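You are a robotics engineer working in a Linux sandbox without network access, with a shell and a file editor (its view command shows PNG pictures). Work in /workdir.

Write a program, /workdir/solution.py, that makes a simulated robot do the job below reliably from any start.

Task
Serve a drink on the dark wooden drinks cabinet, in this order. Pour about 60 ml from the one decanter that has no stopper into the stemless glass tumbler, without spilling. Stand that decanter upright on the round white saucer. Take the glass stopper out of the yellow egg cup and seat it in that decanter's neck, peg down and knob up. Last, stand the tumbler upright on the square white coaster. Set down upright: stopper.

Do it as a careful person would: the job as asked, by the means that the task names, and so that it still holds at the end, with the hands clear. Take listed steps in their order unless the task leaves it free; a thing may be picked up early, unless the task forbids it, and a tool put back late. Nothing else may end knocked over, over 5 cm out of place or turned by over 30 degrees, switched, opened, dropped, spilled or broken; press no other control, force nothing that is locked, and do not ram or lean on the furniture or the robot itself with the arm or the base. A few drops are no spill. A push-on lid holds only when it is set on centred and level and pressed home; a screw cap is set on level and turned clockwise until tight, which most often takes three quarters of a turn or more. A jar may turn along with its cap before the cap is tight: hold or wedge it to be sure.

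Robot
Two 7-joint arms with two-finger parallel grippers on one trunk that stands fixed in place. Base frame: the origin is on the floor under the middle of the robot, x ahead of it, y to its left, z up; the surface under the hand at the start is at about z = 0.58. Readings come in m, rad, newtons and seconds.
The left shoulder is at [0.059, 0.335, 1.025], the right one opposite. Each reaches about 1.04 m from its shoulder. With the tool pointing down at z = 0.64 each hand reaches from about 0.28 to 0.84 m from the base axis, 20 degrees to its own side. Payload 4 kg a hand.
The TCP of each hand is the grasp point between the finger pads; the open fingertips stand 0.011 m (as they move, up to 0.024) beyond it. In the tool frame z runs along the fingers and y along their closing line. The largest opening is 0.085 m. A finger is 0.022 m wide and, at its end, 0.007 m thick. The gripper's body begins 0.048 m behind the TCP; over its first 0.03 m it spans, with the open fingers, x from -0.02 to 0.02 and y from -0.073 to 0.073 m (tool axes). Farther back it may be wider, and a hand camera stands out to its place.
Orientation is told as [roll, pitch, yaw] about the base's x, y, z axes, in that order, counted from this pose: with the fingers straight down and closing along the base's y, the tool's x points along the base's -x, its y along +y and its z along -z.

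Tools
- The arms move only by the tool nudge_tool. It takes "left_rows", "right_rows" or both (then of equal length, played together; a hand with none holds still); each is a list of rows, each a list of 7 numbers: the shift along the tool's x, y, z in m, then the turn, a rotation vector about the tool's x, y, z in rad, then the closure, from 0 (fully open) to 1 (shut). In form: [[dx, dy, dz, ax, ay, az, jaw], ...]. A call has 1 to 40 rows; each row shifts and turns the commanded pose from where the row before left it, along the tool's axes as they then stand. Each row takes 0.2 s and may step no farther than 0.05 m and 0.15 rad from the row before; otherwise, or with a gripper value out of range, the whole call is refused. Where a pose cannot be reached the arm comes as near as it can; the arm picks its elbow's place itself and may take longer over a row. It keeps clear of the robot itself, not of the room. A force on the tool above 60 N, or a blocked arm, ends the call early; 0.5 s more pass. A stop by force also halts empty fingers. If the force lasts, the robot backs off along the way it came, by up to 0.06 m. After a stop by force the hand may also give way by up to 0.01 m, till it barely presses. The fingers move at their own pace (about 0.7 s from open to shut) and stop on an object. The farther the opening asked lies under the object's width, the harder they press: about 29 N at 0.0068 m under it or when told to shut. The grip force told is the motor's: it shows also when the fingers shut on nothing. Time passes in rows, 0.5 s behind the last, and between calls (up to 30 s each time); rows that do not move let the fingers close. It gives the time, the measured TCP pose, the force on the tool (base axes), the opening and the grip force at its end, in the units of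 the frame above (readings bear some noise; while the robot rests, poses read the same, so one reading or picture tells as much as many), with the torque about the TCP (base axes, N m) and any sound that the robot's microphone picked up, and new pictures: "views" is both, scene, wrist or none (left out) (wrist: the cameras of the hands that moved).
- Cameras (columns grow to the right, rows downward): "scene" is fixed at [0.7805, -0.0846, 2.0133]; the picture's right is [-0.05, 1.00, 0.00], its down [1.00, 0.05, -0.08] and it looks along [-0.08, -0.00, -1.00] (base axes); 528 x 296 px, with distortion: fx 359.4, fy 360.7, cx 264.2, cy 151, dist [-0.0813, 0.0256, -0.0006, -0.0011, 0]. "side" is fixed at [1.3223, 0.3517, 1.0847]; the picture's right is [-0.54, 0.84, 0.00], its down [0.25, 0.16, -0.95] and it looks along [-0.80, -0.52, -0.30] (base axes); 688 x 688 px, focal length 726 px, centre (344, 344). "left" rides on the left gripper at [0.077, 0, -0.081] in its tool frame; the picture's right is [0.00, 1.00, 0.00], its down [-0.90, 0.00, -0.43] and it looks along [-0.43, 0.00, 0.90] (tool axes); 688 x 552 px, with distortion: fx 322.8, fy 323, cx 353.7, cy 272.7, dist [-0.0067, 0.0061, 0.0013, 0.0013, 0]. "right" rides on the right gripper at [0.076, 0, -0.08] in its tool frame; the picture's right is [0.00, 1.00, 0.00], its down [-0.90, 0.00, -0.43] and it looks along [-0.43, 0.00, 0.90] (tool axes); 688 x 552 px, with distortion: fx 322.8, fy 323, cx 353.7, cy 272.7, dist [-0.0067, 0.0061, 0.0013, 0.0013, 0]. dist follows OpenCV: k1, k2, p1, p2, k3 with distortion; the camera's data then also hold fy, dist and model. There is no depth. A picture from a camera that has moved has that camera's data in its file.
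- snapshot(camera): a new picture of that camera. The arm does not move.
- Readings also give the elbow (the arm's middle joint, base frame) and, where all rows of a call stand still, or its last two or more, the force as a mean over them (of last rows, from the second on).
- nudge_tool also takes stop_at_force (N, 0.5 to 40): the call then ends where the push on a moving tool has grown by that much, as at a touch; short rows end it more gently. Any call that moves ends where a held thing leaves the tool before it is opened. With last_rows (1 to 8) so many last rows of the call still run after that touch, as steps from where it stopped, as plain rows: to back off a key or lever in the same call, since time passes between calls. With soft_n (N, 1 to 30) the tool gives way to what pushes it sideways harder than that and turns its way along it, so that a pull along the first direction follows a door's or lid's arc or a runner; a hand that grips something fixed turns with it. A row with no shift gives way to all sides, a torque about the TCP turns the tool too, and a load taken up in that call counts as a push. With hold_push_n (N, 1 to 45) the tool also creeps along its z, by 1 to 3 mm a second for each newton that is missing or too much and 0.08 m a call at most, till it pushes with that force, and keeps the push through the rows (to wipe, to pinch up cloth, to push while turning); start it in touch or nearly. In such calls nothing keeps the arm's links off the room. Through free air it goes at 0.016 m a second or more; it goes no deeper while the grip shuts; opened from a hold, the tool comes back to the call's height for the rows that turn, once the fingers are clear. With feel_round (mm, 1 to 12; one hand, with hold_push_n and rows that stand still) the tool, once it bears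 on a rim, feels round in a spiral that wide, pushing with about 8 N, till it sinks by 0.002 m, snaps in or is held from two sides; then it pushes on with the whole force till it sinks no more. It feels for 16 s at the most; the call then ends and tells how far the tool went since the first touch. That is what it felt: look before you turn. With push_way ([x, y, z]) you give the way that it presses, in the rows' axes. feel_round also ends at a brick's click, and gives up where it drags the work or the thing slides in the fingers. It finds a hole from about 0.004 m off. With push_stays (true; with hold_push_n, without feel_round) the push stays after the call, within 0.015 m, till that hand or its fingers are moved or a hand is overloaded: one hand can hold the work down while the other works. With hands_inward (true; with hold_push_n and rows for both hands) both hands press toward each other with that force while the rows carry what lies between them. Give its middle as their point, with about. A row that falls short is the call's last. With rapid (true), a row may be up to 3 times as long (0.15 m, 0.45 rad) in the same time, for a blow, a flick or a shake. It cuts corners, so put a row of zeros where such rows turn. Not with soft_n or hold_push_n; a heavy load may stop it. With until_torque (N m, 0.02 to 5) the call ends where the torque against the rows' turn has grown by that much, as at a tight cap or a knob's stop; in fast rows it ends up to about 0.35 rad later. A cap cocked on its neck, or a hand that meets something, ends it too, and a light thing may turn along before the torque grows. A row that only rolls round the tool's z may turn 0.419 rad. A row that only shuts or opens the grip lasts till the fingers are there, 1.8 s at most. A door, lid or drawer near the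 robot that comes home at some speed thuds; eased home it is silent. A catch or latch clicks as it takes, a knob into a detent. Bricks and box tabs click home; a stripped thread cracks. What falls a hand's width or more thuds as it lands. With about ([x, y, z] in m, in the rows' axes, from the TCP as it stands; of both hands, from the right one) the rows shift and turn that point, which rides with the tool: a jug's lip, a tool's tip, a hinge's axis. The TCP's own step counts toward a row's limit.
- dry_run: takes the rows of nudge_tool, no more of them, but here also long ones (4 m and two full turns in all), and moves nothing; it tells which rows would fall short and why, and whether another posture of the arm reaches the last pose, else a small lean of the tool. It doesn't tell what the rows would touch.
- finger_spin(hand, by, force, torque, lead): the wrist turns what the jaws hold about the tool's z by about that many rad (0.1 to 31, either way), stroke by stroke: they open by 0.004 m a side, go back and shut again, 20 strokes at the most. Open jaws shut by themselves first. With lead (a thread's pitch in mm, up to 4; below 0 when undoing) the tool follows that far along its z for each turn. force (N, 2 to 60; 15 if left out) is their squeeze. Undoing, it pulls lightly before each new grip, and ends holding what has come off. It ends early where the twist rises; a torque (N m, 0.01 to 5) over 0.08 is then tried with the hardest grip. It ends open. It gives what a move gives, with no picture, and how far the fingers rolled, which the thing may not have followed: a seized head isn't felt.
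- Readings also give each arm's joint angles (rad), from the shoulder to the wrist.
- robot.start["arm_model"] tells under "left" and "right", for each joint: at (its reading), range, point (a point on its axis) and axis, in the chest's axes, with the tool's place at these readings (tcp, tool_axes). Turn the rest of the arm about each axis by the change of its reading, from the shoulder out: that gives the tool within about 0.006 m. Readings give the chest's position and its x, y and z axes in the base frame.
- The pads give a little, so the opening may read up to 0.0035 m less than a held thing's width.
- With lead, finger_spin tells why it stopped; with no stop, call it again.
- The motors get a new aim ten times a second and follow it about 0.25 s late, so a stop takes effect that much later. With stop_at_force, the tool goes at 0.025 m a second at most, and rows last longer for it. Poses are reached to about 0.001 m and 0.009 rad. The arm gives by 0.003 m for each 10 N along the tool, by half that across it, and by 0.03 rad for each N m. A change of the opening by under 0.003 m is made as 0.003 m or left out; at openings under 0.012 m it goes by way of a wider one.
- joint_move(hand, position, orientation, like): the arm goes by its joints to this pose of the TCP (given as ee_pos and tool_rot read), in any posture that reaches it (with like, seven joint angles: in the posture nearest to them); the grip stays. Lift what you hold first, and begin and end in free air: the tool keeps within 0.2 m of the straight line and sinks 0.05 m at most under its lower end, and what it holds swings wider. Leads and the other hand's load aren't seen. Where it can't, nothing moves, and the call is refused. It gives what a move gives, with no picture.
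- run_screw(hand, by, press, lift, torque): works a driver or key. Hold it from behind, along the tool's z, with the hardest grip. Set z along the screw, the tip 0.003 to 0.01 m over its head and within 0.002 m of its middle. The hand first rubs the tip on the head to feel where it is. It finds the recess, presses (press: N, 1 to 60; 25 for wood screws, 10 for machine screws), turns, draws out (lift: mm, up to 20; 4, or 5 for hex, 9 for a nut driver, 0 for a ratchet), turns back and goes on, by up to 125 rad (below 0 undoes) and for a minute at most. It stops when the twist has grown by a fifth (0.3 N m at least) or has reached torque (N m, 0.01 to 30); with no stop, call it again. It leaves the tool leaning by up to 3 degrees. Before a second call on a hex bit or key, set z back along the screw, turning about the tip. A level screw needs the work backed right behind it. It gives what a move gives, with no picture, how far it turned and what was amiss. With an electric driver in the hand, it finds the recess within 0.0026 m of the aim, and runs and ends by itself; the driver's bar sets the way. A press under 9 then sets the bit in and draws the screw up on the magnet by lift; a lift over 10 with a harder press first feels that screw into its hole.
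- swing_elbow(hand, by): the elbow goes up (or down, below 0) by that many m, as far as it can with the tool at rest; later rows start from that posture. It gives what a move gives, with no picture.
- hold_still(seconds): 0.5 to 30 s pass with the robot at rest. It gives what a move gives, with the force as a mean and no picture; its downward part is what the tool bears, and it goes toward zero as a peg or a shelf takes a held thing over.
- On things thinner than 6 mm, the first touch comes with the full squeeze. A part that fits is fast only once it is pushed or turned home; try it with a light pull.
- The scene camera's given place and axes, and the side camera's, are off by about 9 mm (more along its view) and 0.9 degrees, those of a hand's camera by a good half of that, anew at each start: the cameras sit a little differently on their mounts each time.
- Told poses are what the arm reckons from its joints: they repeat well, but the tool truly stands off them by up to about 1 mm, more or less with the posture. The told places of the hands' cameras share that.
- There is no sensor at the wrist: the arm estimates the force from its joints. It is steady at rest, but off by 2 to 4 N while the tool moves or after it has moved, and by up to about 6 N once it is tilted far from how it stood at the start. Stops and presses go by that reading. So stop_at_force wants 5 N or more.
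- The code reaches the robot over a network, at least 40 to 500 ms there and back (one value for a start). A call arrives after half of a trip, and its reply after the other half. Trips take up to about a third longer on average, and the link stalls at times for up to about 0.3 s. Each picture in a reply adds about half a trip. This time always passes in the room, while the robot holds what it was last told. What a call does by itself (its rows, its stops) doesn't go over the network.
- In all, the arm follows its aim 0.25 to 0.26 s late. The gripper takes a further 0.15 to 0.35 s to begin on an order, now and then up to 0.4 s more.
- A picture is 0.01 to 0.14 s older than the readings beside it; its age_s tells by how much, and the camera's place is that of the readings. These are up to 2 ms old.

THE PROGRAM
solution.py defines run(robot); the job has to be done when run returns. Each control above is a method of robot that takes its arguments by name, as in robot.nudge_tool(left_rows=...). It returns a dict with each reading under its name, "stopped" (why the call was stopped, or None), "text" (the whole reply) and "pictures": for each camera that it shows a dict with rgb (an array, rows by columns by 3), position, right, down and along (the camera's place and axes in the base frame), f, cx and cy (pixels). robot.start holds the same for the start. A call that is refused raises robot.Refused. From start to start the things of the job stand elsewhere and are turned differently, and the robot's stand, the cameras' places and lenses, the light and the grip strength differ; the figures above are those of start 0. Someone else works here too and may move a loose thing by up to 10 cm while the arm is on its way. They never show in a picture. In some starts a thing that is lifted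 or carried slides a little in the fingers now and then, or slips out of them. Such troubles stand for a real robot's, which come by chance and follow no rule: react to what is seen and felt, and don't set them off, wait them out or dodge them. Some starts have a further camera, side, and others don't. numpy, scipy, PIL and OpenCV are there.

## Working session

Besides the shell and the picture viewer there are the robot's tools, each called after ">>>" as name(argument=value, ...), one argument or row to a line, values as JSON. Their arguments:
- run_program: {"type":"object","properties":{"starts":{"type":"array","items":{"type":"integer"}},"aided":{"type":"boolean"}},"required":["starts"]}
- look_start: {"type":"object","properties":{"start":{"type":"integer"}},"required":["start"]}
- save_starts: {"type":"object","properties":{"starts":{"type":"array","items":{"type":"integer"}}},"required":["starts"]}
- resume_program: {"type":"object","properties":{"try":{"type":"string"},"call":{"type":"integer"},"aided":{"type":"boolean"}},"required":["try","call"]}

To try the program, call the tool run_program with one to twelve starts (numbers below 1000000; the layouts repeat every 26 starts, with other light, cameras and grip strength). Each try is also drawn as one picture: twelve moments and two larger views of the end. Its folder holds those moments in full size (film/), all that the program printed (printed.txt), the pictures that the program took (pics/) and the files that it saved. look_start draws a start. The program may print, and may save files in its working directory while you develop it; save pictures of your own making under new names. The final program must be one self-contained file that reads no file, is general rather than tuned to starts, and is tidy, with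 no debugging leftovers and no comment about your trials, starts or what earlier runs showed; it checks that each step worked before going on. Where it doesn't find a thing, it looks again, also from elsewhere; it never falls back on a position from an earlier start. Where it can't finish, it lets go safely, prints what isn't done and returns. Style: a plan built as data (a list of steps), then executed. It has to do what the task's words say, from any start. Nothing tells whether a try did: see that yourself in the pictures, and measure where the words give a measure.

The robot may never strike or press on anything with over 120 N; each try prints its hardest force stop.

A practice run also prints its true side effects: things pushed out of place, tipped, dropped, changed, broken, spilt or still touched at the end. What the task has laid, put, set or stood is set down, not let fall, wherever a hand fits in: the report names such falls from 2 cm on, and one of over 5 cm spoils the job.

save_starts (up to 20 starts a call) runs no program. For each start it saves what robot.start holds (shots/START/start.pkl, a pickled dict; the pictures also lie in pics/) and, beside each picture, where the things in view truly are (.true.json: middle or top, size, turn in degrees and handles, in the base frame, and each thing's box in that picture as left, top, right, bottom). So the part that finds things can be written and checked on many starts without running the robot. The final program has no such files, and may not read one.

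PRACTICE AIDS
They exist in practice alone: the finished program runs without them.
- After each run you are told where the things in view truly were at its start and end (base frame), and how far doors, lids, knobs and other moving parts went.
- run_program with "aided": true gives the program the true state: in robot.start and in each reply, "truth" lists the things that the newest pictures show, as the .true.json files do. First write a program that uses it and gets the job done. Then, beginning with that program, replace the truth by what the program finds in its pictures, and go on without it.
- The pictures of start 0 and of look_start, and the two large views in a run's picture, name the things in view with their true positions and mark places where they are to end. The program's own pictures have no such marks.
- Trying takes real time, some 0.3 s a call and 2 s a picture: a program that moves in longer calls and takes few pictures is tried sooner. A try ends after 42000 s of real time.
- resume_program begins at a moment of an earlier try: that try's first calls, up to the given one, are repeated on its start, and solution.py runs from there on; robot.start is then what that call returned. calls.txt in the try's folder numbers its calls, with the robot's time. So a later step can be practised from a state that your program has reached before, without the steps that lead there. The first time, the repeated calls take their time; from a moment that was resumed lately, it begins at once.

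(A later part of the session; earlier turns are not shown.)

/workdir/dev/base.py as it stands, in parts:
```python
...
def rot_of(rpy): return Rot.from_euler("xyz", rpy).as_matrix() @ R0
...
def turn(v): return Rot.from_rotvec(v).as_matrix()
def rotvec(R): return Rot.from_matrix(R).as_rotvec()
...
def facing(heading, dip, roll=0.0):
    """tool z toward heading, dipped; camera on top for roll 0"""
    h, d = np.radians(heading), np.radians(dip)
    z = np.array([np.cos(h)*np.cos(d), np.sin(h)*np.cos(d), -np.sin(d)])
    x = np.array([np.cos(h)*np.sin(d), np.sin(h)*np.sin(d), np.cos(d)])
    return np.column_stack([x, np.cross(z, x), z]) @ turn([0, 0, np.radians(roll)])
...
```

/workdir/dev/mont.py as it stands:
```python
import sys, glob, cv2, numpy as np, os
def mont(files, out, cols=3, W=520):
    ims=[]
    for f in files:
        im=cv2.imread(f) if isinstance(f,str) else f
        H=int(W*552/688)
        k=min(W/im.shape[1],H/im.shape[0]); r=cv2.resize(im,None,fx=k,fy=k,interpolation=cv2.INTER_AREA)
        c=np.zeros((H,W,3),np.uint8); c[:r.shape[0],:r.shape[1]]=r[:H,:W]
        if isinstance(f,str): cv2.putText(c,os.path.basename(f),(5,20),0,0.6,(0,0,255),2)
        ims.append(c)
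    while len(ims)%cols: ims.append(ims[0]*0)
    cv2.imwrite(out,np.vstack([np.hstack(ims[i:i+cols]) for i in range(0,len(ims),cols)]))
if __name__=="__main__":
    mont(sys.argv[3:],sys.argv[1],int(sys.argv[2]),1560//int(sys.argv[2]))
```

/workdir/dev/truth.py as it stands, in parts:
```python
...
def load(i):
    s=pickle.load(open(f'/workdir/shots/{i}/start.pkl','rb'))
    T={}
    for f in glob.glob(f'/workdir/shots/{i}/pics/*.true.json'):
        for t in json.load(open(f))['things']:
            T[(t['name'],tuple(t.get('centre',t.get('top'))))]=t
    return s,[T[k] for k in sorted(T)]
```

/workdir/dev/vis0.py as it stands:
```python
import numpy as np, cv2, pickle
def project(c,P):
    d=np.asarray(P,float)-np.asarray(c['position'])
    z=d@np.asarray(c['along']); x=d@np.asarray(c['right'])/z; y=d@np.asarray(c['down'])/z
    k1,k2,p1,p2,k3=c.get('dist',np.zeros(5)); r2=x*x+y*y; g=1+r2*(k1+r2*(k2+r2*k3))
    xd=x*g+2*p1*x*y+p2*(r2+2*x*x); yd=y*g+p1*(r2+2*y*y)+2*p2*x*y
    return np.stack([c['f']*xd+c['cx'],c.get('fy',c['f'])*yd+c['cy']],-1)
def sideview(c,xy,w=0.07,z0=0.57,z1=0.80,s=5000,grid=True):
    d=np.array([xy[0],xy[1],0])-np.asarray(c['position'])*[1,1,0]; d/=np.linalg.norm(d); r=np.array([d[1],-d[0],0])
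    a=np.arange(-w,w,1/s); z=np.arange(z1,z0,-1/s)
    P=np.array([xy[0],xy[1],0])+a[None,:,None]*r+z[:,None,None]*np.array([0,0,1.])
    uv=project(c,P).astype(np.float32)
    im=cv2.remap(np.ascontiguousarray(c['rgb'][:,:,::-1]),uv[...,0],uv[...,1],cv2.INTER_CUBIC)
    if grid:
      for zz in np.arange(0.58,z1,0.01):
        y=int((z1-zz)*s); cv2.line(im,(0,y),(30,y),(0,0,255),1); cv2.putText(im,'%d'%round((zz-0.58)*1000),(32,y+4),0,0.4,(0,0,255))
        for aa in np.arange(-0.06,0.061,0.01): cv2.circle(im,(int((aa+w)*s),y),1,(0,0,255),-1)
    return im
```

>>> run_program(
  starts=[0],
  aided=true,
)

```text
start 0: the program ran to its end; ended at 88 s after 54 calls; force stops 0; side effects: decanter tipped; decanter is still touched; tumbler is still touched; pressed on armchair with the arm or base; picture: runs/005_start0/film.png
truly, at the start (base frame, m): sherry decanter middle [0.967, -0.073, 0.681], turned -141.0 degrees; tumbler middle [0.658, -0.01, 0.626], turned -29.0 degrees; saucer top [0.772, -0.256, 0.585], turned 59.0 degrees; sherry decanter stopper middle [0.75, 0.029, 0.651], turned -45.0 degrees; marble coaster middle [0.572, -0.194, 0.584], turned 104.0 degrees; brandy decanter stopper middle [0.573, -0.417, 0.801], turned -45.0 degrees; port decanter stopper middle [0.46, -0.53, 0.771], turned -45.0 degrees; brandy decanter middle [0.573, -0.417, 0.686], turned -45.0 degrees; sherry glass middle [0.474, -0.276, 0.635], turned -45.0 degrees; port decanter middle [0.46, -0.53, 0.671], turned -45.0 degrees; sherry glass middle [0.375, -0.474, 0.635], turned -45.0 degrees; blue-rimmed saucer middle [0.772, -0.256, 0.589], turned 59.0 degrees
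truly, at the end (base frame, m): sherry decanter middle [0.725, -0.117, 0.679], turned -137.0 degrees; tumbler middle [0.663, -0.01, 0.626], turned -25.0 degrees; saucer top [0.772, -0.256, 0.585], turned 59.0 degrees; sherry decanter stopper middle [0.75, 0.029, 0.651], turned -45.0 degrees; marble coaster middle [0.572, -0.194, 0.584], turned 104.0 degrees; egg cup middle [0.75, 0.029, 0.611], turned -45.0 degrees; blue-rimmed saucer middle [0.772, -0.256, 0.589], turned 59.0 degrees; sherry glass middle [0.877, 0.128, 0.635], turned -45.0 degrees; wine glass middle [0.721, -0.07, 0.407], turned -45.0 degrees; wine glass middle [0.636, -0.155, 0.407], turned -45.0 degrees; sherry glass middle [0.474, -0.276, 0.635], turned -45.0 degrees; wine glass middle [0.806, 0.014, 0.407], turned -45.0 degrees; brandy decanter middle [0.573, -0.417, 0.686], turned -45.0 degrees; brandy decanter stopper middle [0.573, -0.417, 0.801], turned -45.0 degrees; left glass slider middle [0.686, 0.077, 0.318], slid to 0.0 (shut 0.0, open 0.36)
truly, parts that move: left glass slider slides from 0 (shut) to 360 (open) mm: 0 at the start, 0 to 0 on the way, 0 at the end
2.0] T [0.82, 1.26, 0.03] w 0.0345 g 29.0
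[-1.12, -3.46, 2.07]
go t72 right t=48.3 err [-0.5  1.5  3.1] mm [0.49 0.04 0.27] q [0.831, 1.578, 0.408, 1.777, -0.436, -1.511, 0.799] el [0.3479, -0.0229, 1.019] F [-4.1, -3.1, 7.3] T [0.93, 1.93, 0.02] w 0.0345 g 29.0
[-3.47, -3.38, 7.27]
go t74 right t=52.2 err [-1.4  2.   2.8] mm [ 0.27 -0.05  0.64] q [0.841, 1.583, 0.412, 1.773, -0.454, -1.511, 0.822] el [0.345, -0.0202, 1.0171] F [-5.6, -1.8, 11.4] T [1.05, 1.95, 0.0] w 0.0345 g 28.7
[-5.08, -2.11, 11.58]
go t76 right t=56.1 err [-0.8  3.2  2.7] mm [0.46 0.13 0.54] q [0.852, 1.587, 0.424, 1.773, -0.461, -1.508, 0.846] el [0.3411, -0.017, 1.016] F [-10.3, -1.6, 17.0] T [1.21, 2.58, 0.05] w 0.0345 g 29.1
[-10.23, -1.63, 17.0]
go t78 right t=60.2 err [0.2 0.1 3.2] mm [ 0.11  0.02 -0.13] q [0.86, 1.595, 0.438, 1.77, -0.478, -1.51, 0.878] el [0.3392, -0.015, 1.0119] F [-11.0, -1.4, 20.3] T [1.11, 2.57, 0.07] w 0.0345 g 29.0
[-10.26, -1.25, 20.01]
go t80 right t=63.9 err [0.7 0.1 2.6] mm [ 0.04 -0.14  0.59] q [0.867, 1.6, 0.442, 1.765, -0.492, -1.508, 0.897] el [0.337, -0.0131, 1.0091] F [-11.0, -1.0, 25.4] T [1.12, 2.93, -0.06] w 0.0345 g 28.6
[-10.27, -0.85, 25.17]
go t82 right t=67.7 err [0.6 0.7 2.2] mm [ 0.04 -0.26  0.04] q [0.88, 1.606, 0.452, 1.761, -0.508, -1.501, 0.932] el [0.3319, -0.0099, 1.0069] F [-8.9, -1.7, 28.7] T [1.12, 2.87, 0.01] w 0.0345 g 28.9
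[-8.65, -1.5, 28.22]
go t84 right t=71.4 err [ 0.7 -1.7  1.7] mm [ 0.    0.26 -0.01] q [0.883, 1.618, 0.468, 1.763, -0.51, -1.511, 0.948] el [0.331, -0.0089, 1.0022] F [-6.8, -1.4, 28.0] T [0.92, 2.73, -0.15] w 0.0345 g 28.7
[-6.23, -1.86, 28.05]
go t86 right t=75.3 err [0.6 1.1 1.3] mm [-0.08 -0.06 -0.27] q [0.899, 1.62, 0.471, 1.756, -0.532, -1.501, 0.986] el [0.3261, -0.0049, 1.001] F [-5.0, -1.7, 30.4] T [0.96, 2.71, -0.07] w 0.0345 g 28.8
[-5.04, -1.72, 30.18]
go t88 right t=79.0 err [0.  0.5 1. ] mm [-0.37 -0.19  0.15] q [0.906, 1.63, 0.476, 1.751, -0.548, -1.508, 1.007] el [0.3241, -0.0029, 0.997] F [-4.7, -2.8, 32.8] T [0.75, 2.95, 0.01] w 0.0345 g 29.1
[-4.65, -3.22, 33.13]
go t90 right t=82.7 err [-0.4 -2.2 -0.5] mm [ 0.39 -0.08 -0.29] q [0.915, 1.632, 0.489, 1.759, -0.548, -1.499, 1.033] el [0.3209, -0.0011, 0.9959] F [-5.1, -4.3, 32.0] T [0.56, 2.85, -0.06] w 0.0345 g 28.7
[-5.17, -4.84, 32.1]
go back right t=87.5 err [ 5.9 -5.5 -6. ] mm [-1.64  0.13 -0.6 ] q [0.794, 1.592, 0.393, 1.752, -0.421, -1.534, 0.712] el [0.3589, -0.034, 1.014] F [7.4, -8.3, 17.4] T [0.88, 1.65, 0.1] w 0.0345 g 29.2
```

```bash
cd /workdir; cut -c1-260 runs/005_start0/printed.txt | head -22; cd runs/005_start0/pics; ls *.png | tr '\n' ' '; cd /workdir; python3 dev/mont.py /tmp/m0.png 3 $(ls runs/005_start0/pics/*_right.png | tail -n +2) $(ls runs/005_start0/pics/*_side.png | tail -n +2);  python3 dev/mont.py /tmp/m1.png 4 $(ls runs/005_start0/pics/*_left.png | tail -n +2)
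```

```text
go roll left t=5.2 err [ 0.4 -1.  -0.6] mm [ 0.    0.11 -0.  ] q [0.014, 0.384, -0.154, 1.466, 0.059, 1.293, 0.351] el [0.2169, 0.3327, 1.4152] F [-0.4, 1.2, -0.2] T [-0.25, -0.17, -0.15] w 0.0853 g 0.1
go roll right t=11.2 err [ 0.3 -0.1 -0.3] mm [0.17 0.   0.09] q [-0.255, 0.55, -0.45, 1.295, 0.232, 1.347, -0.19] el [0.269, -0.391, 1.3849] F [2.1, 0.8, 1.2] T [-0.04, 0.39, 0.03] w 0.0853 g 0.1
go pre right t=14.6 err [-1.  -0.3 -1.3] mm [ 0.18 -0.13 -0.18] q [0.321, 1.197, 0.131, 1.632, 0.072, -1.086, -0.145] el [0.4338, -0.2109, 1.1771] F [1.9, 0.3, -0.6] T [-0.16, -0.04, -0.2] w 0.0853 g 0.1
go in right t=16.9 err [-0.2 -1.6  0.5] mm [-0.39  0.1  -0.11] q [0.302, 1.552, 0.126, 0.831, 0.047, -0.641, -0.157] el [0.4631, -0.2101, 1.0318] F [1.5, 0.4, 0.0] T [-0.18, 0.09, -0.2] w 0.0853 g 0.1
grip 0.0333 29.3 [0.7, 2.1, 1.1] [-0.28, 0.04, -0.12]
[0.68, 2.11, 1.11]
STOPPED lift stopped in row 5 (right hand): the arm was blocked; the commanded pose is now the measured one
go lift right t=22.0 err [ -9.1  -5.1 -48.6] mm [-0.18 -2.76  0.22] q [0.297, 1.501, 0.112, 0.906, 0.082, -0.616, -0.173] el [0.4629, -0.2129, 1.0539] F [3.3, 0.9, -5.3] T [-0.27, -0.02, -0.06] w 0.0328 g 29.3
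[3.38, 1.13, -3.6]
STOPPED over stopped in row 9 (right hand): the arm was blocked; the commanded pose is now the measured one
go over right t=26.9 err [ 262.9  -40.  -148.5] mm [-9.79 -8.36  2.44] q [0.291, 1.41, 0.084, 1.03, 0.112, -0.553, -0.162] el [0.4601, -0.216, 1.0909] F [-1.3, -0.7, -4.0] T [-0.17, 0.09, -0.15] w 0.0328 g 29.1
go tilt right t=35.0 err [-0.6 -0.1  1. ] mm [ 0.71 -0.11  0.92] q [0.791, 1.543, 0.379, 1.808, -0.377, -1.522, 0.695] el [0.36, -0.035, 1.035] F [1.9, -0.9, -12.1] T [0.76, 0.63, -0.05] w 0.0345 g 29.0
STOPPED obs stopped in row 13 (left hand): the arm was blocked (upper arm on something outside); the commanded pose is now the measured one
go obs left t=39.0 err [-7.1 14.8 42.7] mm [ 2.79 -9.12 -1.9 ] q [-0.906, 1.829, -1.134, 1.841, 0.182, 0.028, 1.761] el [0.304, 0.657, 0.9231] F [-0.6, 0.2, 0.1] T [-0.15, 0.0, -0.02] w 0.0853 g 0.0
go t68 right t=40.6 err [ 0.5 -0.8  3.2] mm [0.18 0.1  0.58] q [0.806, 1.573, 0.393, 1.778, -0.407, -1.52, 0.742] el [0.3561, -0.0309, 1.022] F [0.6, -0.6, -6.5] T [0.86, 0.87, -0.22] w 0.0345 g 28.9
[1.7, -1.23, -4.54]
go t70 right t=44.4 err [-0.   0.5  3.2] mm [ 0.47 -0.05  0.32] q [0.819, 1.573, 0.401, 1.778, -0.421, -1.513, 0.771] el [0.352, -0.027, 1.0211] F [-1.2, -3.5, 2.0] T [0.82, 1.26, 0.03] w 0.0345 g 29.0
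[-1.12, -3.46, 2.07]
go t72 right t=48.3 err [-0.5  1.5  3.1] mm [0.49 0.04 0.27] q [0.831, 1.578, 0.408, 1.777, -0.436, -1.511, 0.799] el [0.3479, -0.0229, 1.019] F [-4.1, -3.1, 7.3] T [0.93, 1.93, 0.02] w 0.0345 g 29.0
[-3.47, -3.38, 7.27]
go t74 right t=52.2 err [-1.4  2.   2.8] mm [ 0.27 -0.05  0.64] q [0.841, 1.583, 0.412, 1.773, -0.454, -1.511, 0.822] el [0.345, -0.0202, 1.0171] F [-5.6, -1.8, 11.4] T [1.05, 1.95, 0.0] w 0.0345 g 28.7
[-5.08, -2.11, 11.58]
000_left.png 000_right.png 000_scene.png 000_side.png 006_right.png 010_right.png 014_right.png 014_scene.png 015_left.png 016_side.png 020_left.png 024_left.png 027_left.png 031_left.png 035_left.png 036_right.png 037_side.png 040_left.png 044_left.png 048_left.png 051_left.png 052_right.png 053_side.png 057_left.png 061_left.png 064_left.png 067_left.png 
```

View /tmp/m0.png

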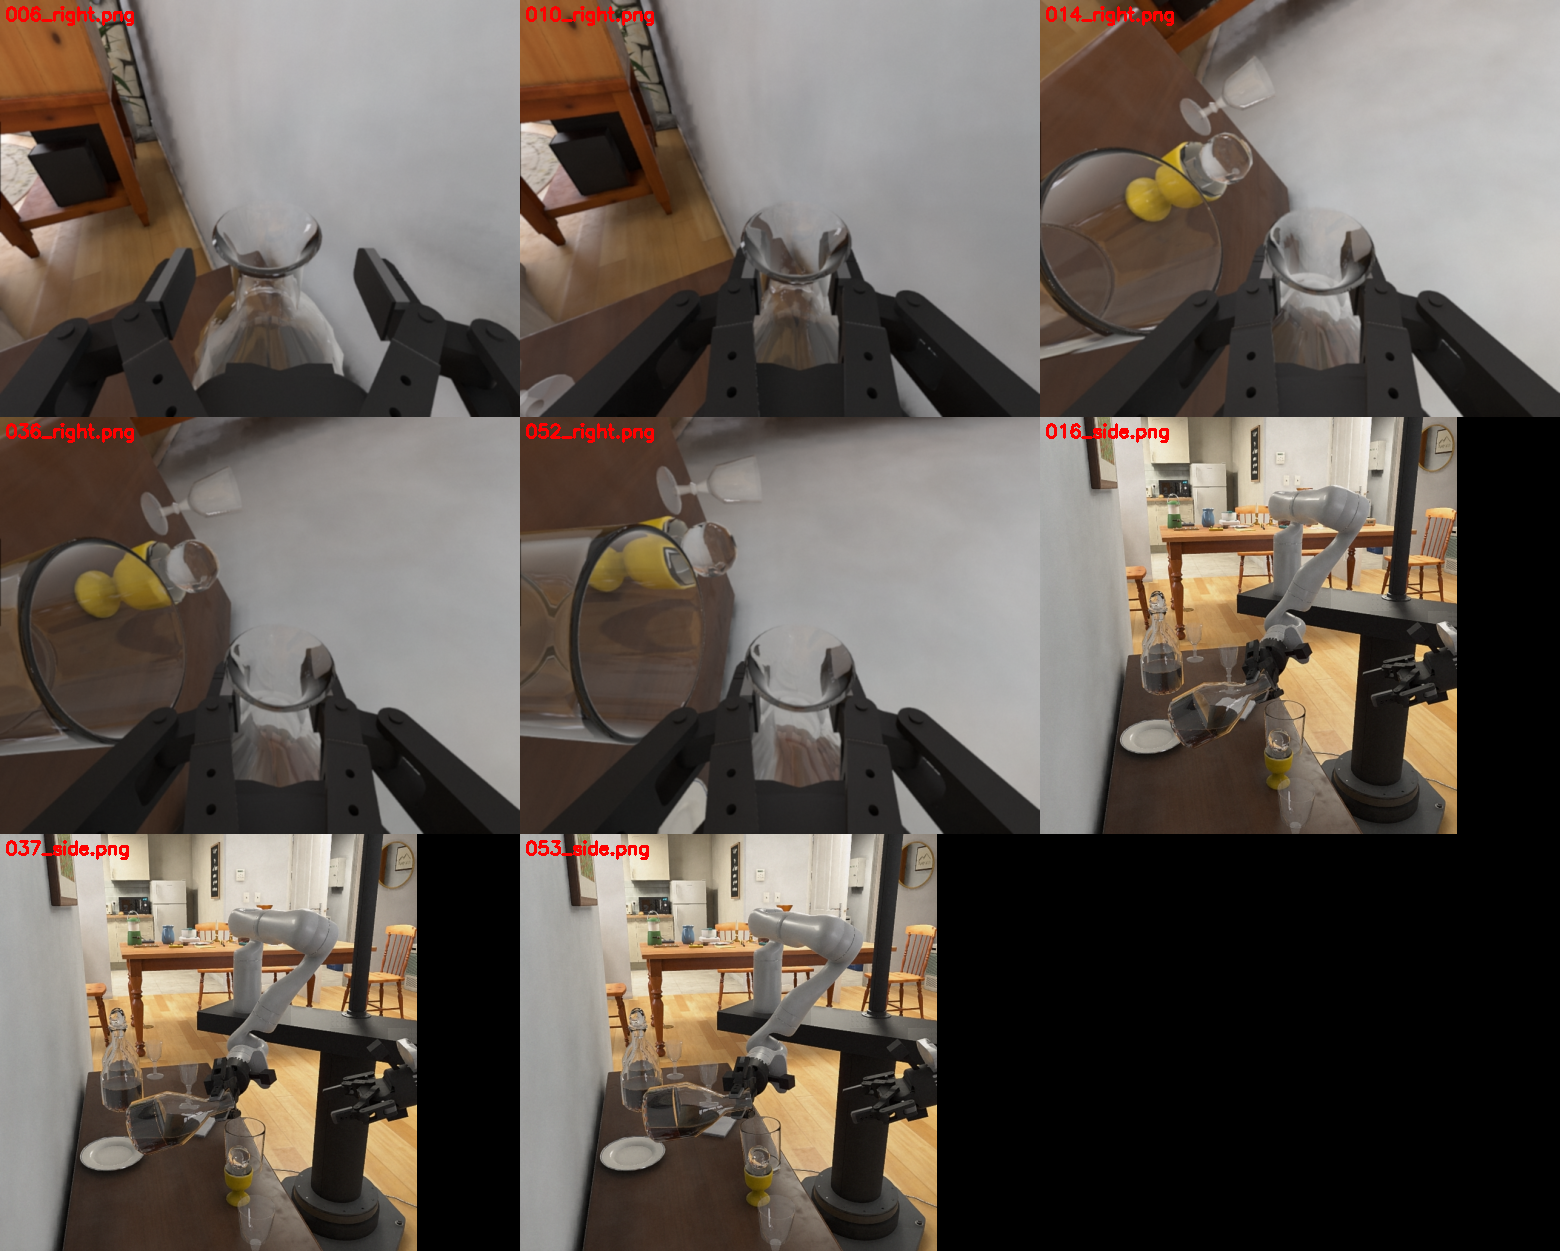

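View /tmp/m1.png

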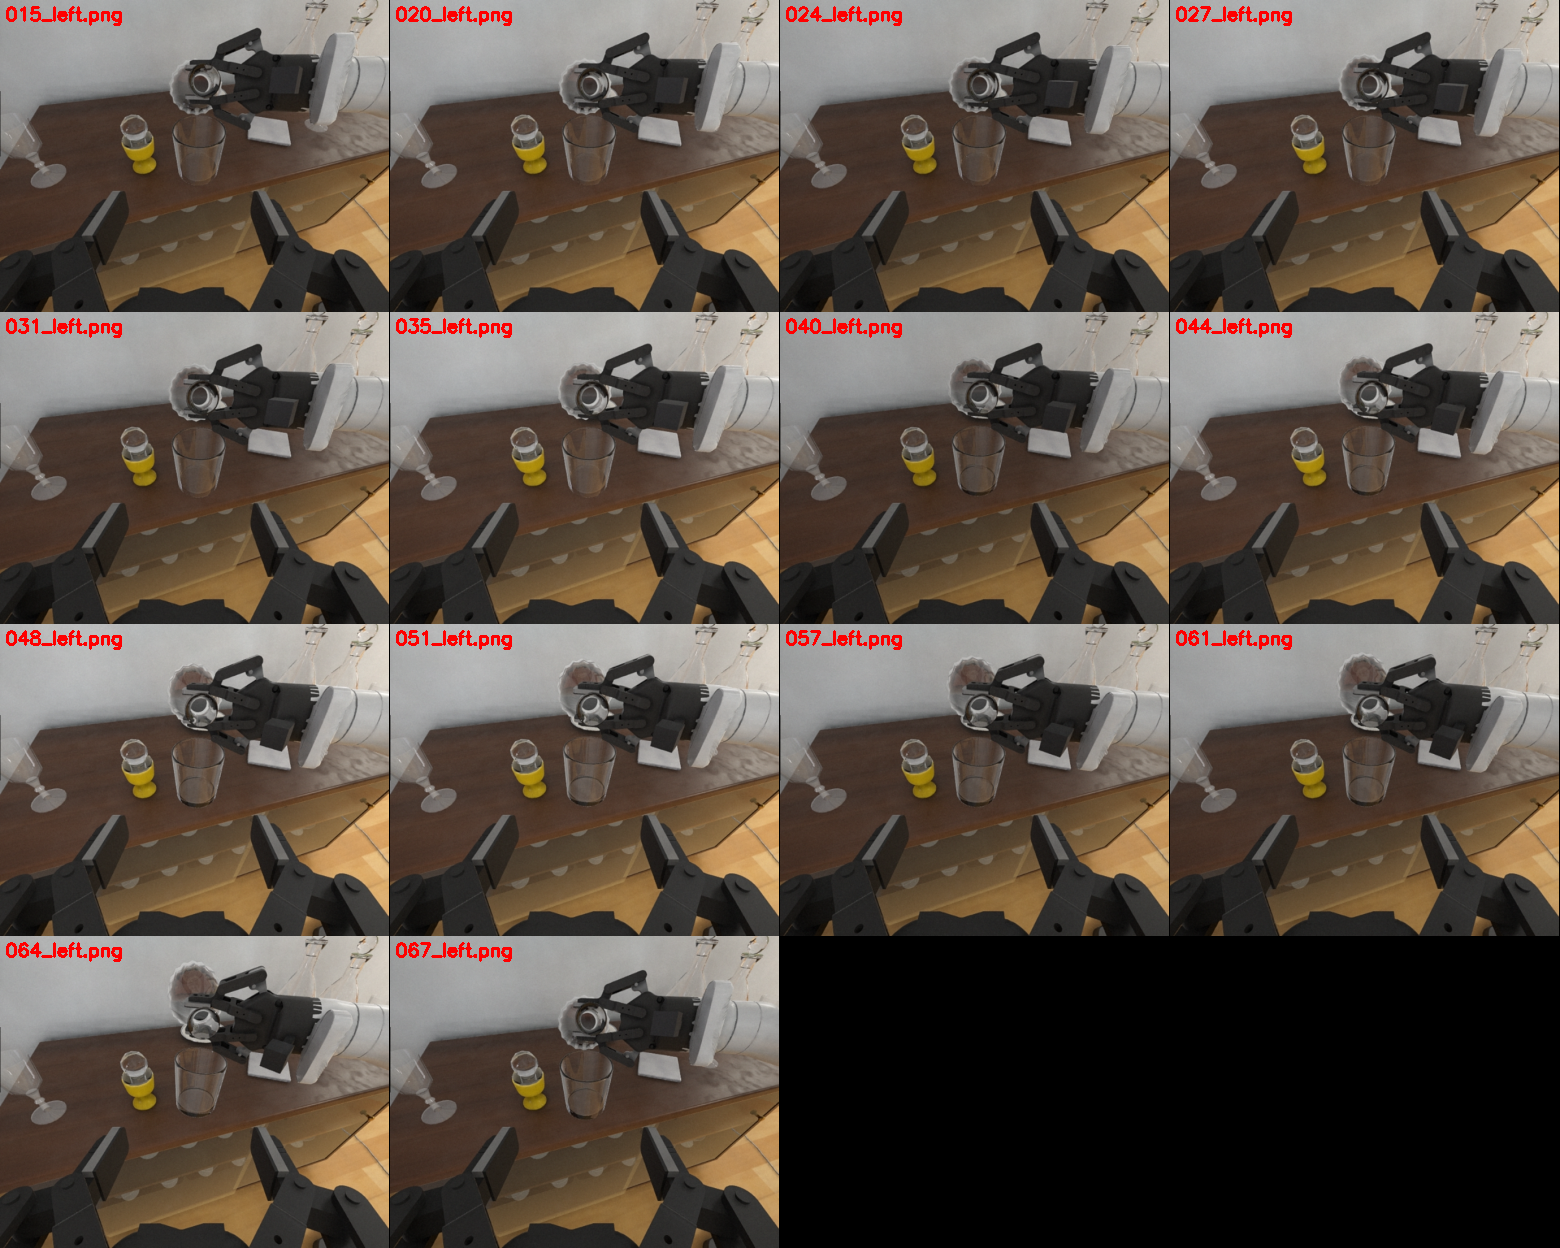

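```bash
cd /workdir; cat > /tmp/m.py <<'E'
import sys; sys.path.insert(0,'/workdir/dev')
from vis0 import *
D=pickle.load(open('runs/005_start0/dump.pkl','rb'))
S=[s for s in D['shots'] if s['cam']=='left']
ims=[]
for s in S[2:]:
    im=cv2.resize(s['rgb'][130:340,290:420,::-1],None,fx=2,fy=2,interpolation=cv2.INTER_CUBIC)
    im=np.clip(im*1.6,0,255).astype(np.uint8)
    cv2.putText(im,s['tag'],(5,20),0,0.7,(0,0,255),2); ims.append(im)
S=[s for s in D['shots'] if s['cam']=='side']
b=np.hstack([cv2.resize(s['rgb'][400:620,190:450,::-1],None,fx=2,fy=2,interpolation=cv2.INTER_CUBIC) for s in S])
cv2.imwrite('/tmp/m0.png',np.vstack([np.hstack(ims[:6]),np.hstack(ims[6:12]),b]))
for tag,r in D['log']:
    if tag in('lift','over'): print(r['text'][:900]); print()
print([t for t in D['shots'][-2]['truth'] if t['name'] in('sherry decanter','tumbler')])
for s in D['shots']:
    print(s['tag'],s['cam'],[(t['centre'],t['tilt']) for t in s['truth'] if t['name']=='sherry decanter'])
E
python3 /tmp/m.py
```

```text
t: 22.0
left_ee_pos: [0.5146, 0.2747, 1.0207]
left_tool_rot: [0.0, 0.002, 2.615]
left_ft_force: [0.0, -0.2, -0.1]
left_wrist_torque: [-0.01, -0.11, -0.17]
left_gripper_width: 0.0853
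left_grip_force: 0.2
left_joint angles: [0.014, 0.384, -0.155, 1.466, 0.059, 1.293, 0.353]
left_elbow: [0.2169, 0.3327, 1.4152]
right_ee_pos: [0.9579, -0.0781, 0.7524]
right_tool_rot: [-0.014, 1.348, -2.845]
right_ft_force: [3.3, 0.9, -5.3]
right_wrist_torque: [-0.27, -0.02, -0.06]
right_gripper_width: 0.0328
right_grip_force: 29.3
right_joint angles: [0.297, 1.501, 0.112, 0.906, 0.082, -0.616, -0.173]
right_elbow: [0.4629, -0.2129, 1.0539]
right joints allow a turn about the tool's z of: [5.585, -5.411]
chest position: [0.0, -0.0001, 1.0248]
chest axes: [[1.0, 0.0, -0.0002], [0.0, 1.0, 0.0], [0.0002, 0.0, 1.0]]
stops so far: 1
stopped in row 5 (right hand): the arm was blocked; the commanded pose is now the 

t: 26.9
left_ee_pos: [0.5145, 0.2747, 1.0207]
left_tool_rot: [0.0, 0.002, 2.617]
left_ft_force: [-0.3, -1.0, -0.4]
left_wrist_torque: [0.01, -0.15, -0.16]
left_gripper_width: 0.0853
left_grip_force: 0.0
left_joint angles: [0.012, 0.384, -0.155, 1.466, 0.059, 1.293, 0.353]
left_elbow: [0.2169, 0.3327, 1.4152]
right_ee_pos: [0.938, -0.0822, 0.7535]
right_tool_rot: [0.002, 1.25, -2.827]
right_ft_force: [-1.3, -0.7, -4.0]
right_wrist_torque: [-0.17, 0.09, -0.15]
right_gripper_width: 0.0328
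right_grip_force: 29.1
right_joint angles: [0.291, 1.41, 0.084, 1.03, 0.112, -0.553, -0.162]
right_elbow: [0.4601, -0.216, 1.0909]
right joints allow a turn about the tool's z of: [5.585, -5.585]
chest position: [0.0, -0.0001, 1.0248]
chest axes: [[1.0, 0.0001, -0.0001], [-0.0001, 1.0, 0.0], [0.0001, 0.0, 1.0]]
stops so far: 2
stopped in row 9 (right hand): the arm was blocked; the commanded pose is now th

[{'name': 'sherry decanter', 'centre': [0.72, -0.117, 0.719], 'size': [0.104, 0.101, 0.201], 'yaw': -145.0, 'tilt': 87, 'foot_top_z': [0.647, 0.792]}, {'name': 'tumbler', 'centre': [0.661, -0.016, 0.63], 'size': [0.08, 0.078, 0.092], 'yaw': -24.0, 'tilt': 7, 'foot_top_z': [0.578, 0.681]}]
in right [([0.967, -0.073, 0.681], 0)]
lift right [([0.96, -0.08, 0.681], 0)]
tilt scene [([0.718, -0.111, 0.684], 61)]
tilt right [([0.718, -0.111, 0.684], 61)]
obs left [([0.717, -0.111, 0.683], 61)]
 side [([0.717, -0.111, 0.684], 61)]
t68 left [([0.72, -0.113, 0.682], 64)]
t70 left [([0.72, -0.112, 0.686], 66)]
t72 left [([0.72, -0.112, 0.689], 68)]
t74 left [([0.719, -0.112, 0.693], 70)]
t76 left [([0.72, -0.111, 0.696], 72)]
t76 right [([0.72, -0.111, 0.696], 72)]
t76 side [([0.72, -0.111, 0.696], 72)]
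t78 left [([0.722, -0.115, 0.701], 75)]
t80 left [([0.722, -0.114, 0.703], 76)]
t82 left [([0.721, -0.114, 0.707], 78)]
t84 left [([0.722, -0.117, 0.711], 81)]
t84 right [([0.722, -0.117, 0.711], 81)]
t84 side [([0.722, -0.117, 0.711], 81)]
t86 left [([0.722, -0.114, 0.714], 83)]
t88 left [([0.721, -0.114, 0.717], 85)]
t90 left [([0.72, -0.117, 0.719], 87)]
end left [([0.725, -0.117, 0.679], 63)]
```

View /tmp/m0.png

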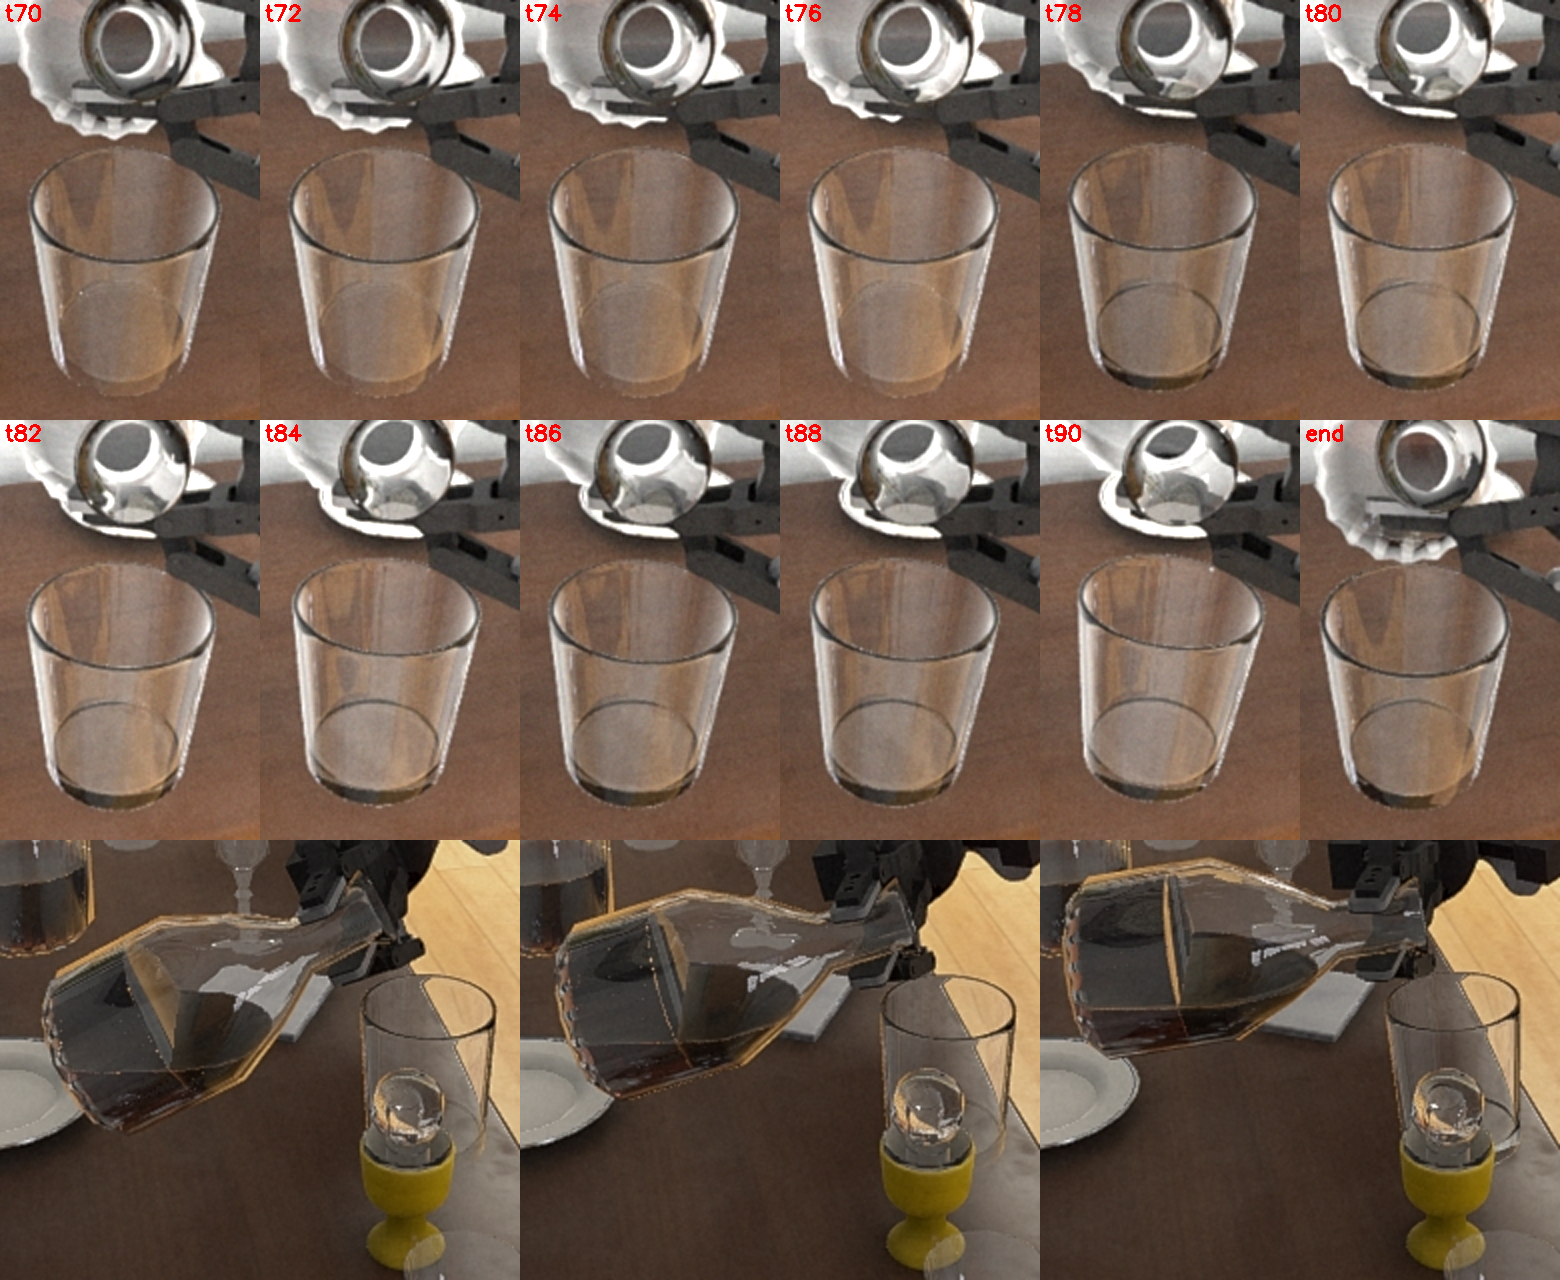

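```bash
cd /workdir; cat > dev/kin0.py <<'E'
import numpy as np
def rod(a, q):
    K = np.array([[0,-a[2],a[1]],[a[2],0,-a[0]],[-a[1],a[0],0]])
    return np.eye(3) + np.sin(q)*K + (1-np.cos(q))*K@K
class Kin:
    def __init__(s, m, chest):
        s.at=np.array(m['at']); s.pt=np.array(m['point'])+chest; s.ax=np.array(m['axis']); s.ax/=np.linalg.norm(s.ax,axis=1)[:,None]
        s.tcp=np.array(m['tcp'])+chest; s.R=np.array(m['tool_axes']).T; s.lim=np.array(m['range'])
    def fk(s,q):
        R=np.eye(3); t=np.zeros(3); P=[];A=[]
        for i in range(7):
            P.append(R@s.pt[i]+t); A.append(R@s.ax[i])
            Ri=rod(s.ax[i],q[i]-s.at[i]); t=t+R@(s.pt[i]-Ri@s.pt[i]); R=R@Ri
        return R@s.tcp+t, R@s.R, np.array(P), np.array(A)
    def ik(s,q,p,R,W=None,wr=1.0,lam=1e-4,it=20):
        from scipy.spatial.transform import Rotation as Rot
        q=np.array(q,float); W=np.ones(7) if W is None else W
        for _ in range(it):
            p0,R0,P,A=s.fk(q)
            e=np.r_[p-p0,wr*Rot.from_matrix(R@R0.T).as_rotvec()]
            if np.abs(e).max()<1e-5: break
            J=np.vstack([np.cross(A,p0-P).T,wr*A.T])*W
            q+=W*(J.T@np.linalg.solve(J@J.T+lam*np.eye(6),e))
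        return q
E
cat > /tmp/m.py <<'E'
import sys; sys.path.insert(0,'/workdir/dev')
from base import *; from kin0 import *
np.set_printoptions(precision=3,suppress=True,linewidth=200)
s=pickle.load(open('shots/0/start.pkl','rb'))
K={h:Kin(s['arm_model'][h],np.array([0,0,1.0248])) for h in('left','right')}
for run in ('004','005'):
  D=pickle.load(open(f'runs/{run}_start0/dump.pkl','rb'))
  prev=s
  for tag,r in D['log']:
    if 'left_ee_pos' not in r: continue
    for h in K:
        p0,p1=np.array(prev[h+'_ee_pos']),np.array(r[h+'_ee_pos']); Ra,Rb=rot_of(prev[h+'_tool_rot']),rot_of(r[h+'_tool_rot'])
        if np.linalg.norm(p1-p0)<0.02 or tag in('roll',): continue
        q=np.array(prev[h+'_joint angles']); rv=rotvec(Ra.T@Rb)
        for k in np.linspace(0,1,30): q=K[h].ik(q,p0+(p1-p0)*k,Ra@turn(rv*k))
        q1=np.array(r[h+'_joint angles'])
        print(tag,h,'true',q1,'pred-true',q-q1,'fkerr',(K[h].fk(q1)[0]-p1)*1000, (K[h].fk(q1)[2][3]-r[h+'_elbow'])*1000)
    prev=r
E
python3 /tmp/m.py
```

```text
top right true [-0.164  0.045 -0.461  2.072  0.421  0.466 -0.611] pred-true [-0.014  0.002 -0.014 -0.002  0.003  0.003 -0.003] fkerr [-0.334  0.398  0.103] [0.007 0.531 0.174]
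dec45 right true [ 0.367  0.675  0.25   1.665  0.983 -0.286 -0.984] pred-true [-0.029 -0.003 -0.044 -0.002 -0.036  0.021  0.051] fkerr [-0.646  0.926 -0.376] [-0.344  0.518  0.417]
dec33 right true [ 0.559  1.171  0.552  1.747  0.209 -1.007 -0.586] pred-true [-0.01  -0.004 -0.017 -0.001 -0.002  0.002  0.016] fkerr [ 0.184 -0.654  0.415] [-0.187 -0.079  0.41 ]
pre right true [ 0.576  1.258  0.539  1.646  0.021 -1.096 -0.527] pred-true [ 0.004  0.003  0.008 -0.001 -0.003  0.    -0.008] fkerr [-0.461  0.356 -0.   ] [0.085 0.382 0.079]
pre2 right true [ 0.527  1.45   0.534  1.285 -0.044 -0.927 -0.522] pred-true [-0.005 -0.001 -0.011 -0.003  0.002  0.001  0.009] fkerr [ 0.08  -0.946  1.101] [ 0.686 -0.093  0.295]
level right true [ 0.501  1.749  0.494  1.107 -0.367 -1.429 -0.368] pred-true [ 0.003  0.003  0.007 -0.001 -0.005  0.002 -0.004] fkerr [-0.088  0.172  0.332] [-0.535  0.3    0.349]
back right true [ 0.658  1.072  0.634  2.044  0.094 -1.299 -0.569] pred-true [-0.002  0.001 -0.    -0.001  0.002 -0.002 -0.   ] fkerr [-0.359  0.214 -0.02 ] [-0.309 -0.031 -0.319]
top left true [ 0.377  0.503 -0.148  1.716  0.18   0.223 -0.115] pred-true [ 0.004 -0.001  0.002 -0.002 -0.004  0.003  0.002] fkerr [ 0.443  0.977 -0.703] [ 0.738 -0.392  0.133]
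tum left true [ 0.574  0.963  0.087  2.306  0.042 -1.094 -0.077] pred-true [ 0.006  0.001  0.007 -0.001  0.003  0.    -0.006] fkerr [0.12  0.724 0.239] [0.385 0.812 0.662]
tum left true [ 0.267  1.62   0.059  2.039  0.461 -1.902  0.168] pred-true [ 0.128  0.011  0.122  0.003 -0.116 -0.066 -0.17 ] fkerr [ 0.179 -0.016  0.337] [-0.078  0.434 -0.238]
st left true [ 0.215  1.422  0.141  1.847  0.522 -1.491 -0.061] pred-true [-0.     0.002 -0.001  0.001 -0.002 -0.001 -0.   ] fkerr [ 0.224 -0.413  0.634] [-0.127 -0.474  0.424]
st left true [ 0.374  0.935  0.227  1.78   0.951 -0.567 -0.674] pred-true [-0.083 -0.007 -0.125 -0.004 -0.036  0.072  0.1  ] fkerr [ 0.277 -0.433  0.503] [-0.104  0.172  0.535]
chair left true [ 1.375  1.075  0.262  2.485 -1.47  -1.279 -0.415] pred-true [ 0.035  0.007  0.045  0.     0.005  0.041 -0.003] fkerr [-0.146  0.819 -0.045] [0.774 0.162 0.55 ]
pre right true [ 0.321  1.197  0.131  1.632  0.072 -1.086 -0.145] pred-true [ 0.097  0.015  0.154  0.002 -0.018 -0.007 -0.14 ] fkerr [-0.439 -0.124  0.235] [-0.111 -0.523  0.572]
in right true [ 0.302  1.552  0.126  0.831  0.047 -0.641 -0.157] pred-true [ 0.005  0.     0.012  0.    -0.003 -0.001 -0.011] fkerr [ 0.138 -0.78  -0.259] [0.166 0.095 0.108]
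over right true [ 0.291  1.41   0.084  1.03   0.112 -0.553 -0.162] pred-true [ 0.009  0.003  0.019 -0.003  0.001 -0.001 -0.021] fkerr [-0.337 -0.76   0.494] [-0.607  0.063  0.739]
tilt right true [ 0.791  1.543  0.379  1.808 -0.377 -1.522  0.695] pred-true [ 0.063  0.024  0.078  0.    -0.042  0.037 -0.082] fkerr [-0.658 -0.446 -0.434] [-0.105  0.056 -0.855]
obs left true [-0.906  1.829 -1.134  1.841  0.182  0.028  1.761] pred-true [ 0.002 -0.004  0.001  0.007 -0.084 -0.007  0.081] fkerr [ 0.836  1.183 -1.875] [ 0.758 -0.    -0.098]
```

```bash
cd /workdir; cat >> dev/kin0.py <<'E'
    def swivel(s,q,ang):
        p,R,P,A=s.fk(q); q=np.array(q,float)
        def sw(P):
            u=P[5]-P[1]; u/=np.linalg.norm(u); up=np.array([0,0,1.])-u*u[2]; up/=np.linalg.norm(up); l=np.cross(up,u); e=P[3]-P[1]
            return np.arctan2(e@l,e@up)
        for _ in range(400):
            p0,R0,P,A=s.fk(q); cur=sw(P); err=ang-cur
            if abs(err)<0.003: break
            J=np.vstack([np.cross(A,p0-P).T,A.T]); n=np.linalg.svd(J)[2][-1]
            g=(sw(s.fk(q+n*1e-3)[2])-cur)/1e-3
            q=s.ik(q+n*np.clip(err/g,-0.05,0.05),p,R,it=3)
        return q
    def m2(s,q,load=0.0):
        p,R,P,A=s.fk(q)
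        lerp=lambda a,b,t:a+(b-a)*t
        C=[lerp(P[1],P[3],.1/.4208),lerp(P[1],P[3],.328/.4208),lerp(P[3],P[5],.075/.3143),lerp(P[3],P[5],.272/.3143),lerp(P[5],p,.045/.309),lerp(P[5],p,.135/.309),lerp(P[5],p,.21/.309),p]
        m=np.array([1.1636,1.1636,.9302,.6781,.6781,.5,1.0,load/9.81])
        return (np.cross(np.array(C)-P[1],[0,0,-9.81])@A[1])@m
E
cat > /tmp/m.py <<'E'
import sys; sys.path.insert(0,'/workdir/dev')
from base import *; from kin0 import *
np.set_printoptions(precision=3,suppress=True,linewidth=200)
s=pickle.load(open('shots/0/start.pkl','rb'))
K=Kin(s['arm_model']['right'],np.array([0,0,1.0248]))
print(K.fk(np.zeros(7)))
q0=np.array([0.302, 1.552, 0.126, 0.831, 0.047, -0.641, -0.157])
for q in ([0.297, 1.501, 0.112, 0.906, 0.082, -0.616, -0.173],[0.291, 1.41, 0.084, 1.03, 0.112, -0.553, -0.162]): print(K.m2(q),K.m2(q,1)-K.m2(q))
for head in (0,18,35):
 for dip in (0,10,25):
  q=K.ik(q0,np.array([.967,-.073,.751]),facing(head,dip),it=100)
  print(head,dip,[(a,round(K.m2(K.swivel(q,np.radians(a)),9),1)) for a in (-150,-120,-90,-60,0,60,90,120,150)])
E
python3 /tmp/m.py
```

```text
(array([ 0.06 , -0.329,  2.069]), array([[-1.,  0.,  0.],
       [-0., -1., -0.],
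       [ 0., -0.,  1.]]), array([[ 0.06 , -0.33 ,  0.896],
       [ 0.06 , -0.335,  1.025],
       [ 0.06 , -0.342,  1.235],
       [ 0.06 , -0.335,  1.446],
       [ 0.06 , -0.329,  1.654],
       [ 0.06 , -0.329,  1.76 ],
       [ 0.06 , -0.329,  1.927]]), array([[ 0.,  0.,  1.],
       [-0.,  1.,  0.],
       [-0.,  0., -1.],
       [-0.,  1.,  0.],
       [-0., -0., -1.],
       [-0.,  1.,  0.],
       [-0.,  0., -1.]]))
29.584871532664827 0.9319523063449289
29.063384923743072 0.9116490118415186
0 0 [(-150, np.float64(37.1)), (-120, np.float64(37.2)), (-90, np.float64(37.5)), (-60, np.float64(38.0)), (0, np.float64(38.3)), (60, np.float64(36.8)), (90, np.float64(35.9)), (120, np.float64(35.6)), (150, np.float64(36.0))]
0 10 [(-150, np.float64(37.2)), (-120, np.float64(37.3)), (-90, np.float64(37.5)), (-60, np.float64(38.1)), (0, np.float64(38.5)), (60, np.float64(36.6)), (90, np.float64(35.6)), (120, np.float64(35.3)), (150, np.float64(35.9))]
0 25 [(-150, np.float64(38.2)), (-120, np.float64(38.1)), (-90, np.float64(38.2)), (-60, np.float64(38.6)), (0, np.float64(38.9)), (60, np.float64(37.3)), (90, np.float64(36.5)), (120, np.float64(36.4)), (150, np.float64(37.1))]
18 0 [(-150, np.float64(36.2)), (-120, np.float64(35.9)), (-90, np.float64(36.2)), (-60, np.float64(37.0)), (0, np.float64(38.2)), (60, np.float64(36.9)), (90, np.float64(35.9)), (120, np.float64(35.4)), (150, np.float64(35.7))]
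18 10 [(-150, np.float64(36.3)), (-120, np.float64(35.9)), (-90, np.float64(36.1)), (-60, np.float64(36.9)), (0, np.float64(38.3)), (60, np.float64(36.8)), (90, np.float64(35.8)), (120, np.float64(35.4)), (150, np.float64(35.9))]
18 25 [(-150, np.float64(37.4)), (-120, np.float64(37.0)), (-90, np.float64(37.0)), (-60, np.float64(37.6)), (0, np.float64(38.8)), (60, np.float64(37.4)), (90, np.float64(36.6)), (120, np.float64(36.5)), (150, np.float64(37.0))]
35 0 [(-150, np.float64(36.9)), (-120, np.float64(36.6)), (-90, np.float64(36.8)), (-60, np.float64(37.3)), (0, np.float64(38.4)), (60, np.float64(38.1)), (90, np.float64(37.6)), (120, np.float64(37.3)), (150, np.float64(37.2))]
35 10 [(-150, np.float64(36.9)), (-120, np.float64(36.4)), (-90, np.float64(36.5)), (-60, np.float64(37.2)), (0, np.float64(38.6)), (60, np.float64(38.2)), (90, np.float64(37.6)), (120, np.float64(37.2)), (150, np.float64(37.3))]
35 25 [(-150, np.float64(37.9)), (-120, np.float64(37.4)), (-90, np.float64(37.4)), (-60, np.float64(37.8)), (0, np.float64(39.1)), (60, np.float64(38.7)), (90, np.float64(38.2)), (120, np.float64(38.0)), (150, np.float64(38.2))]
```

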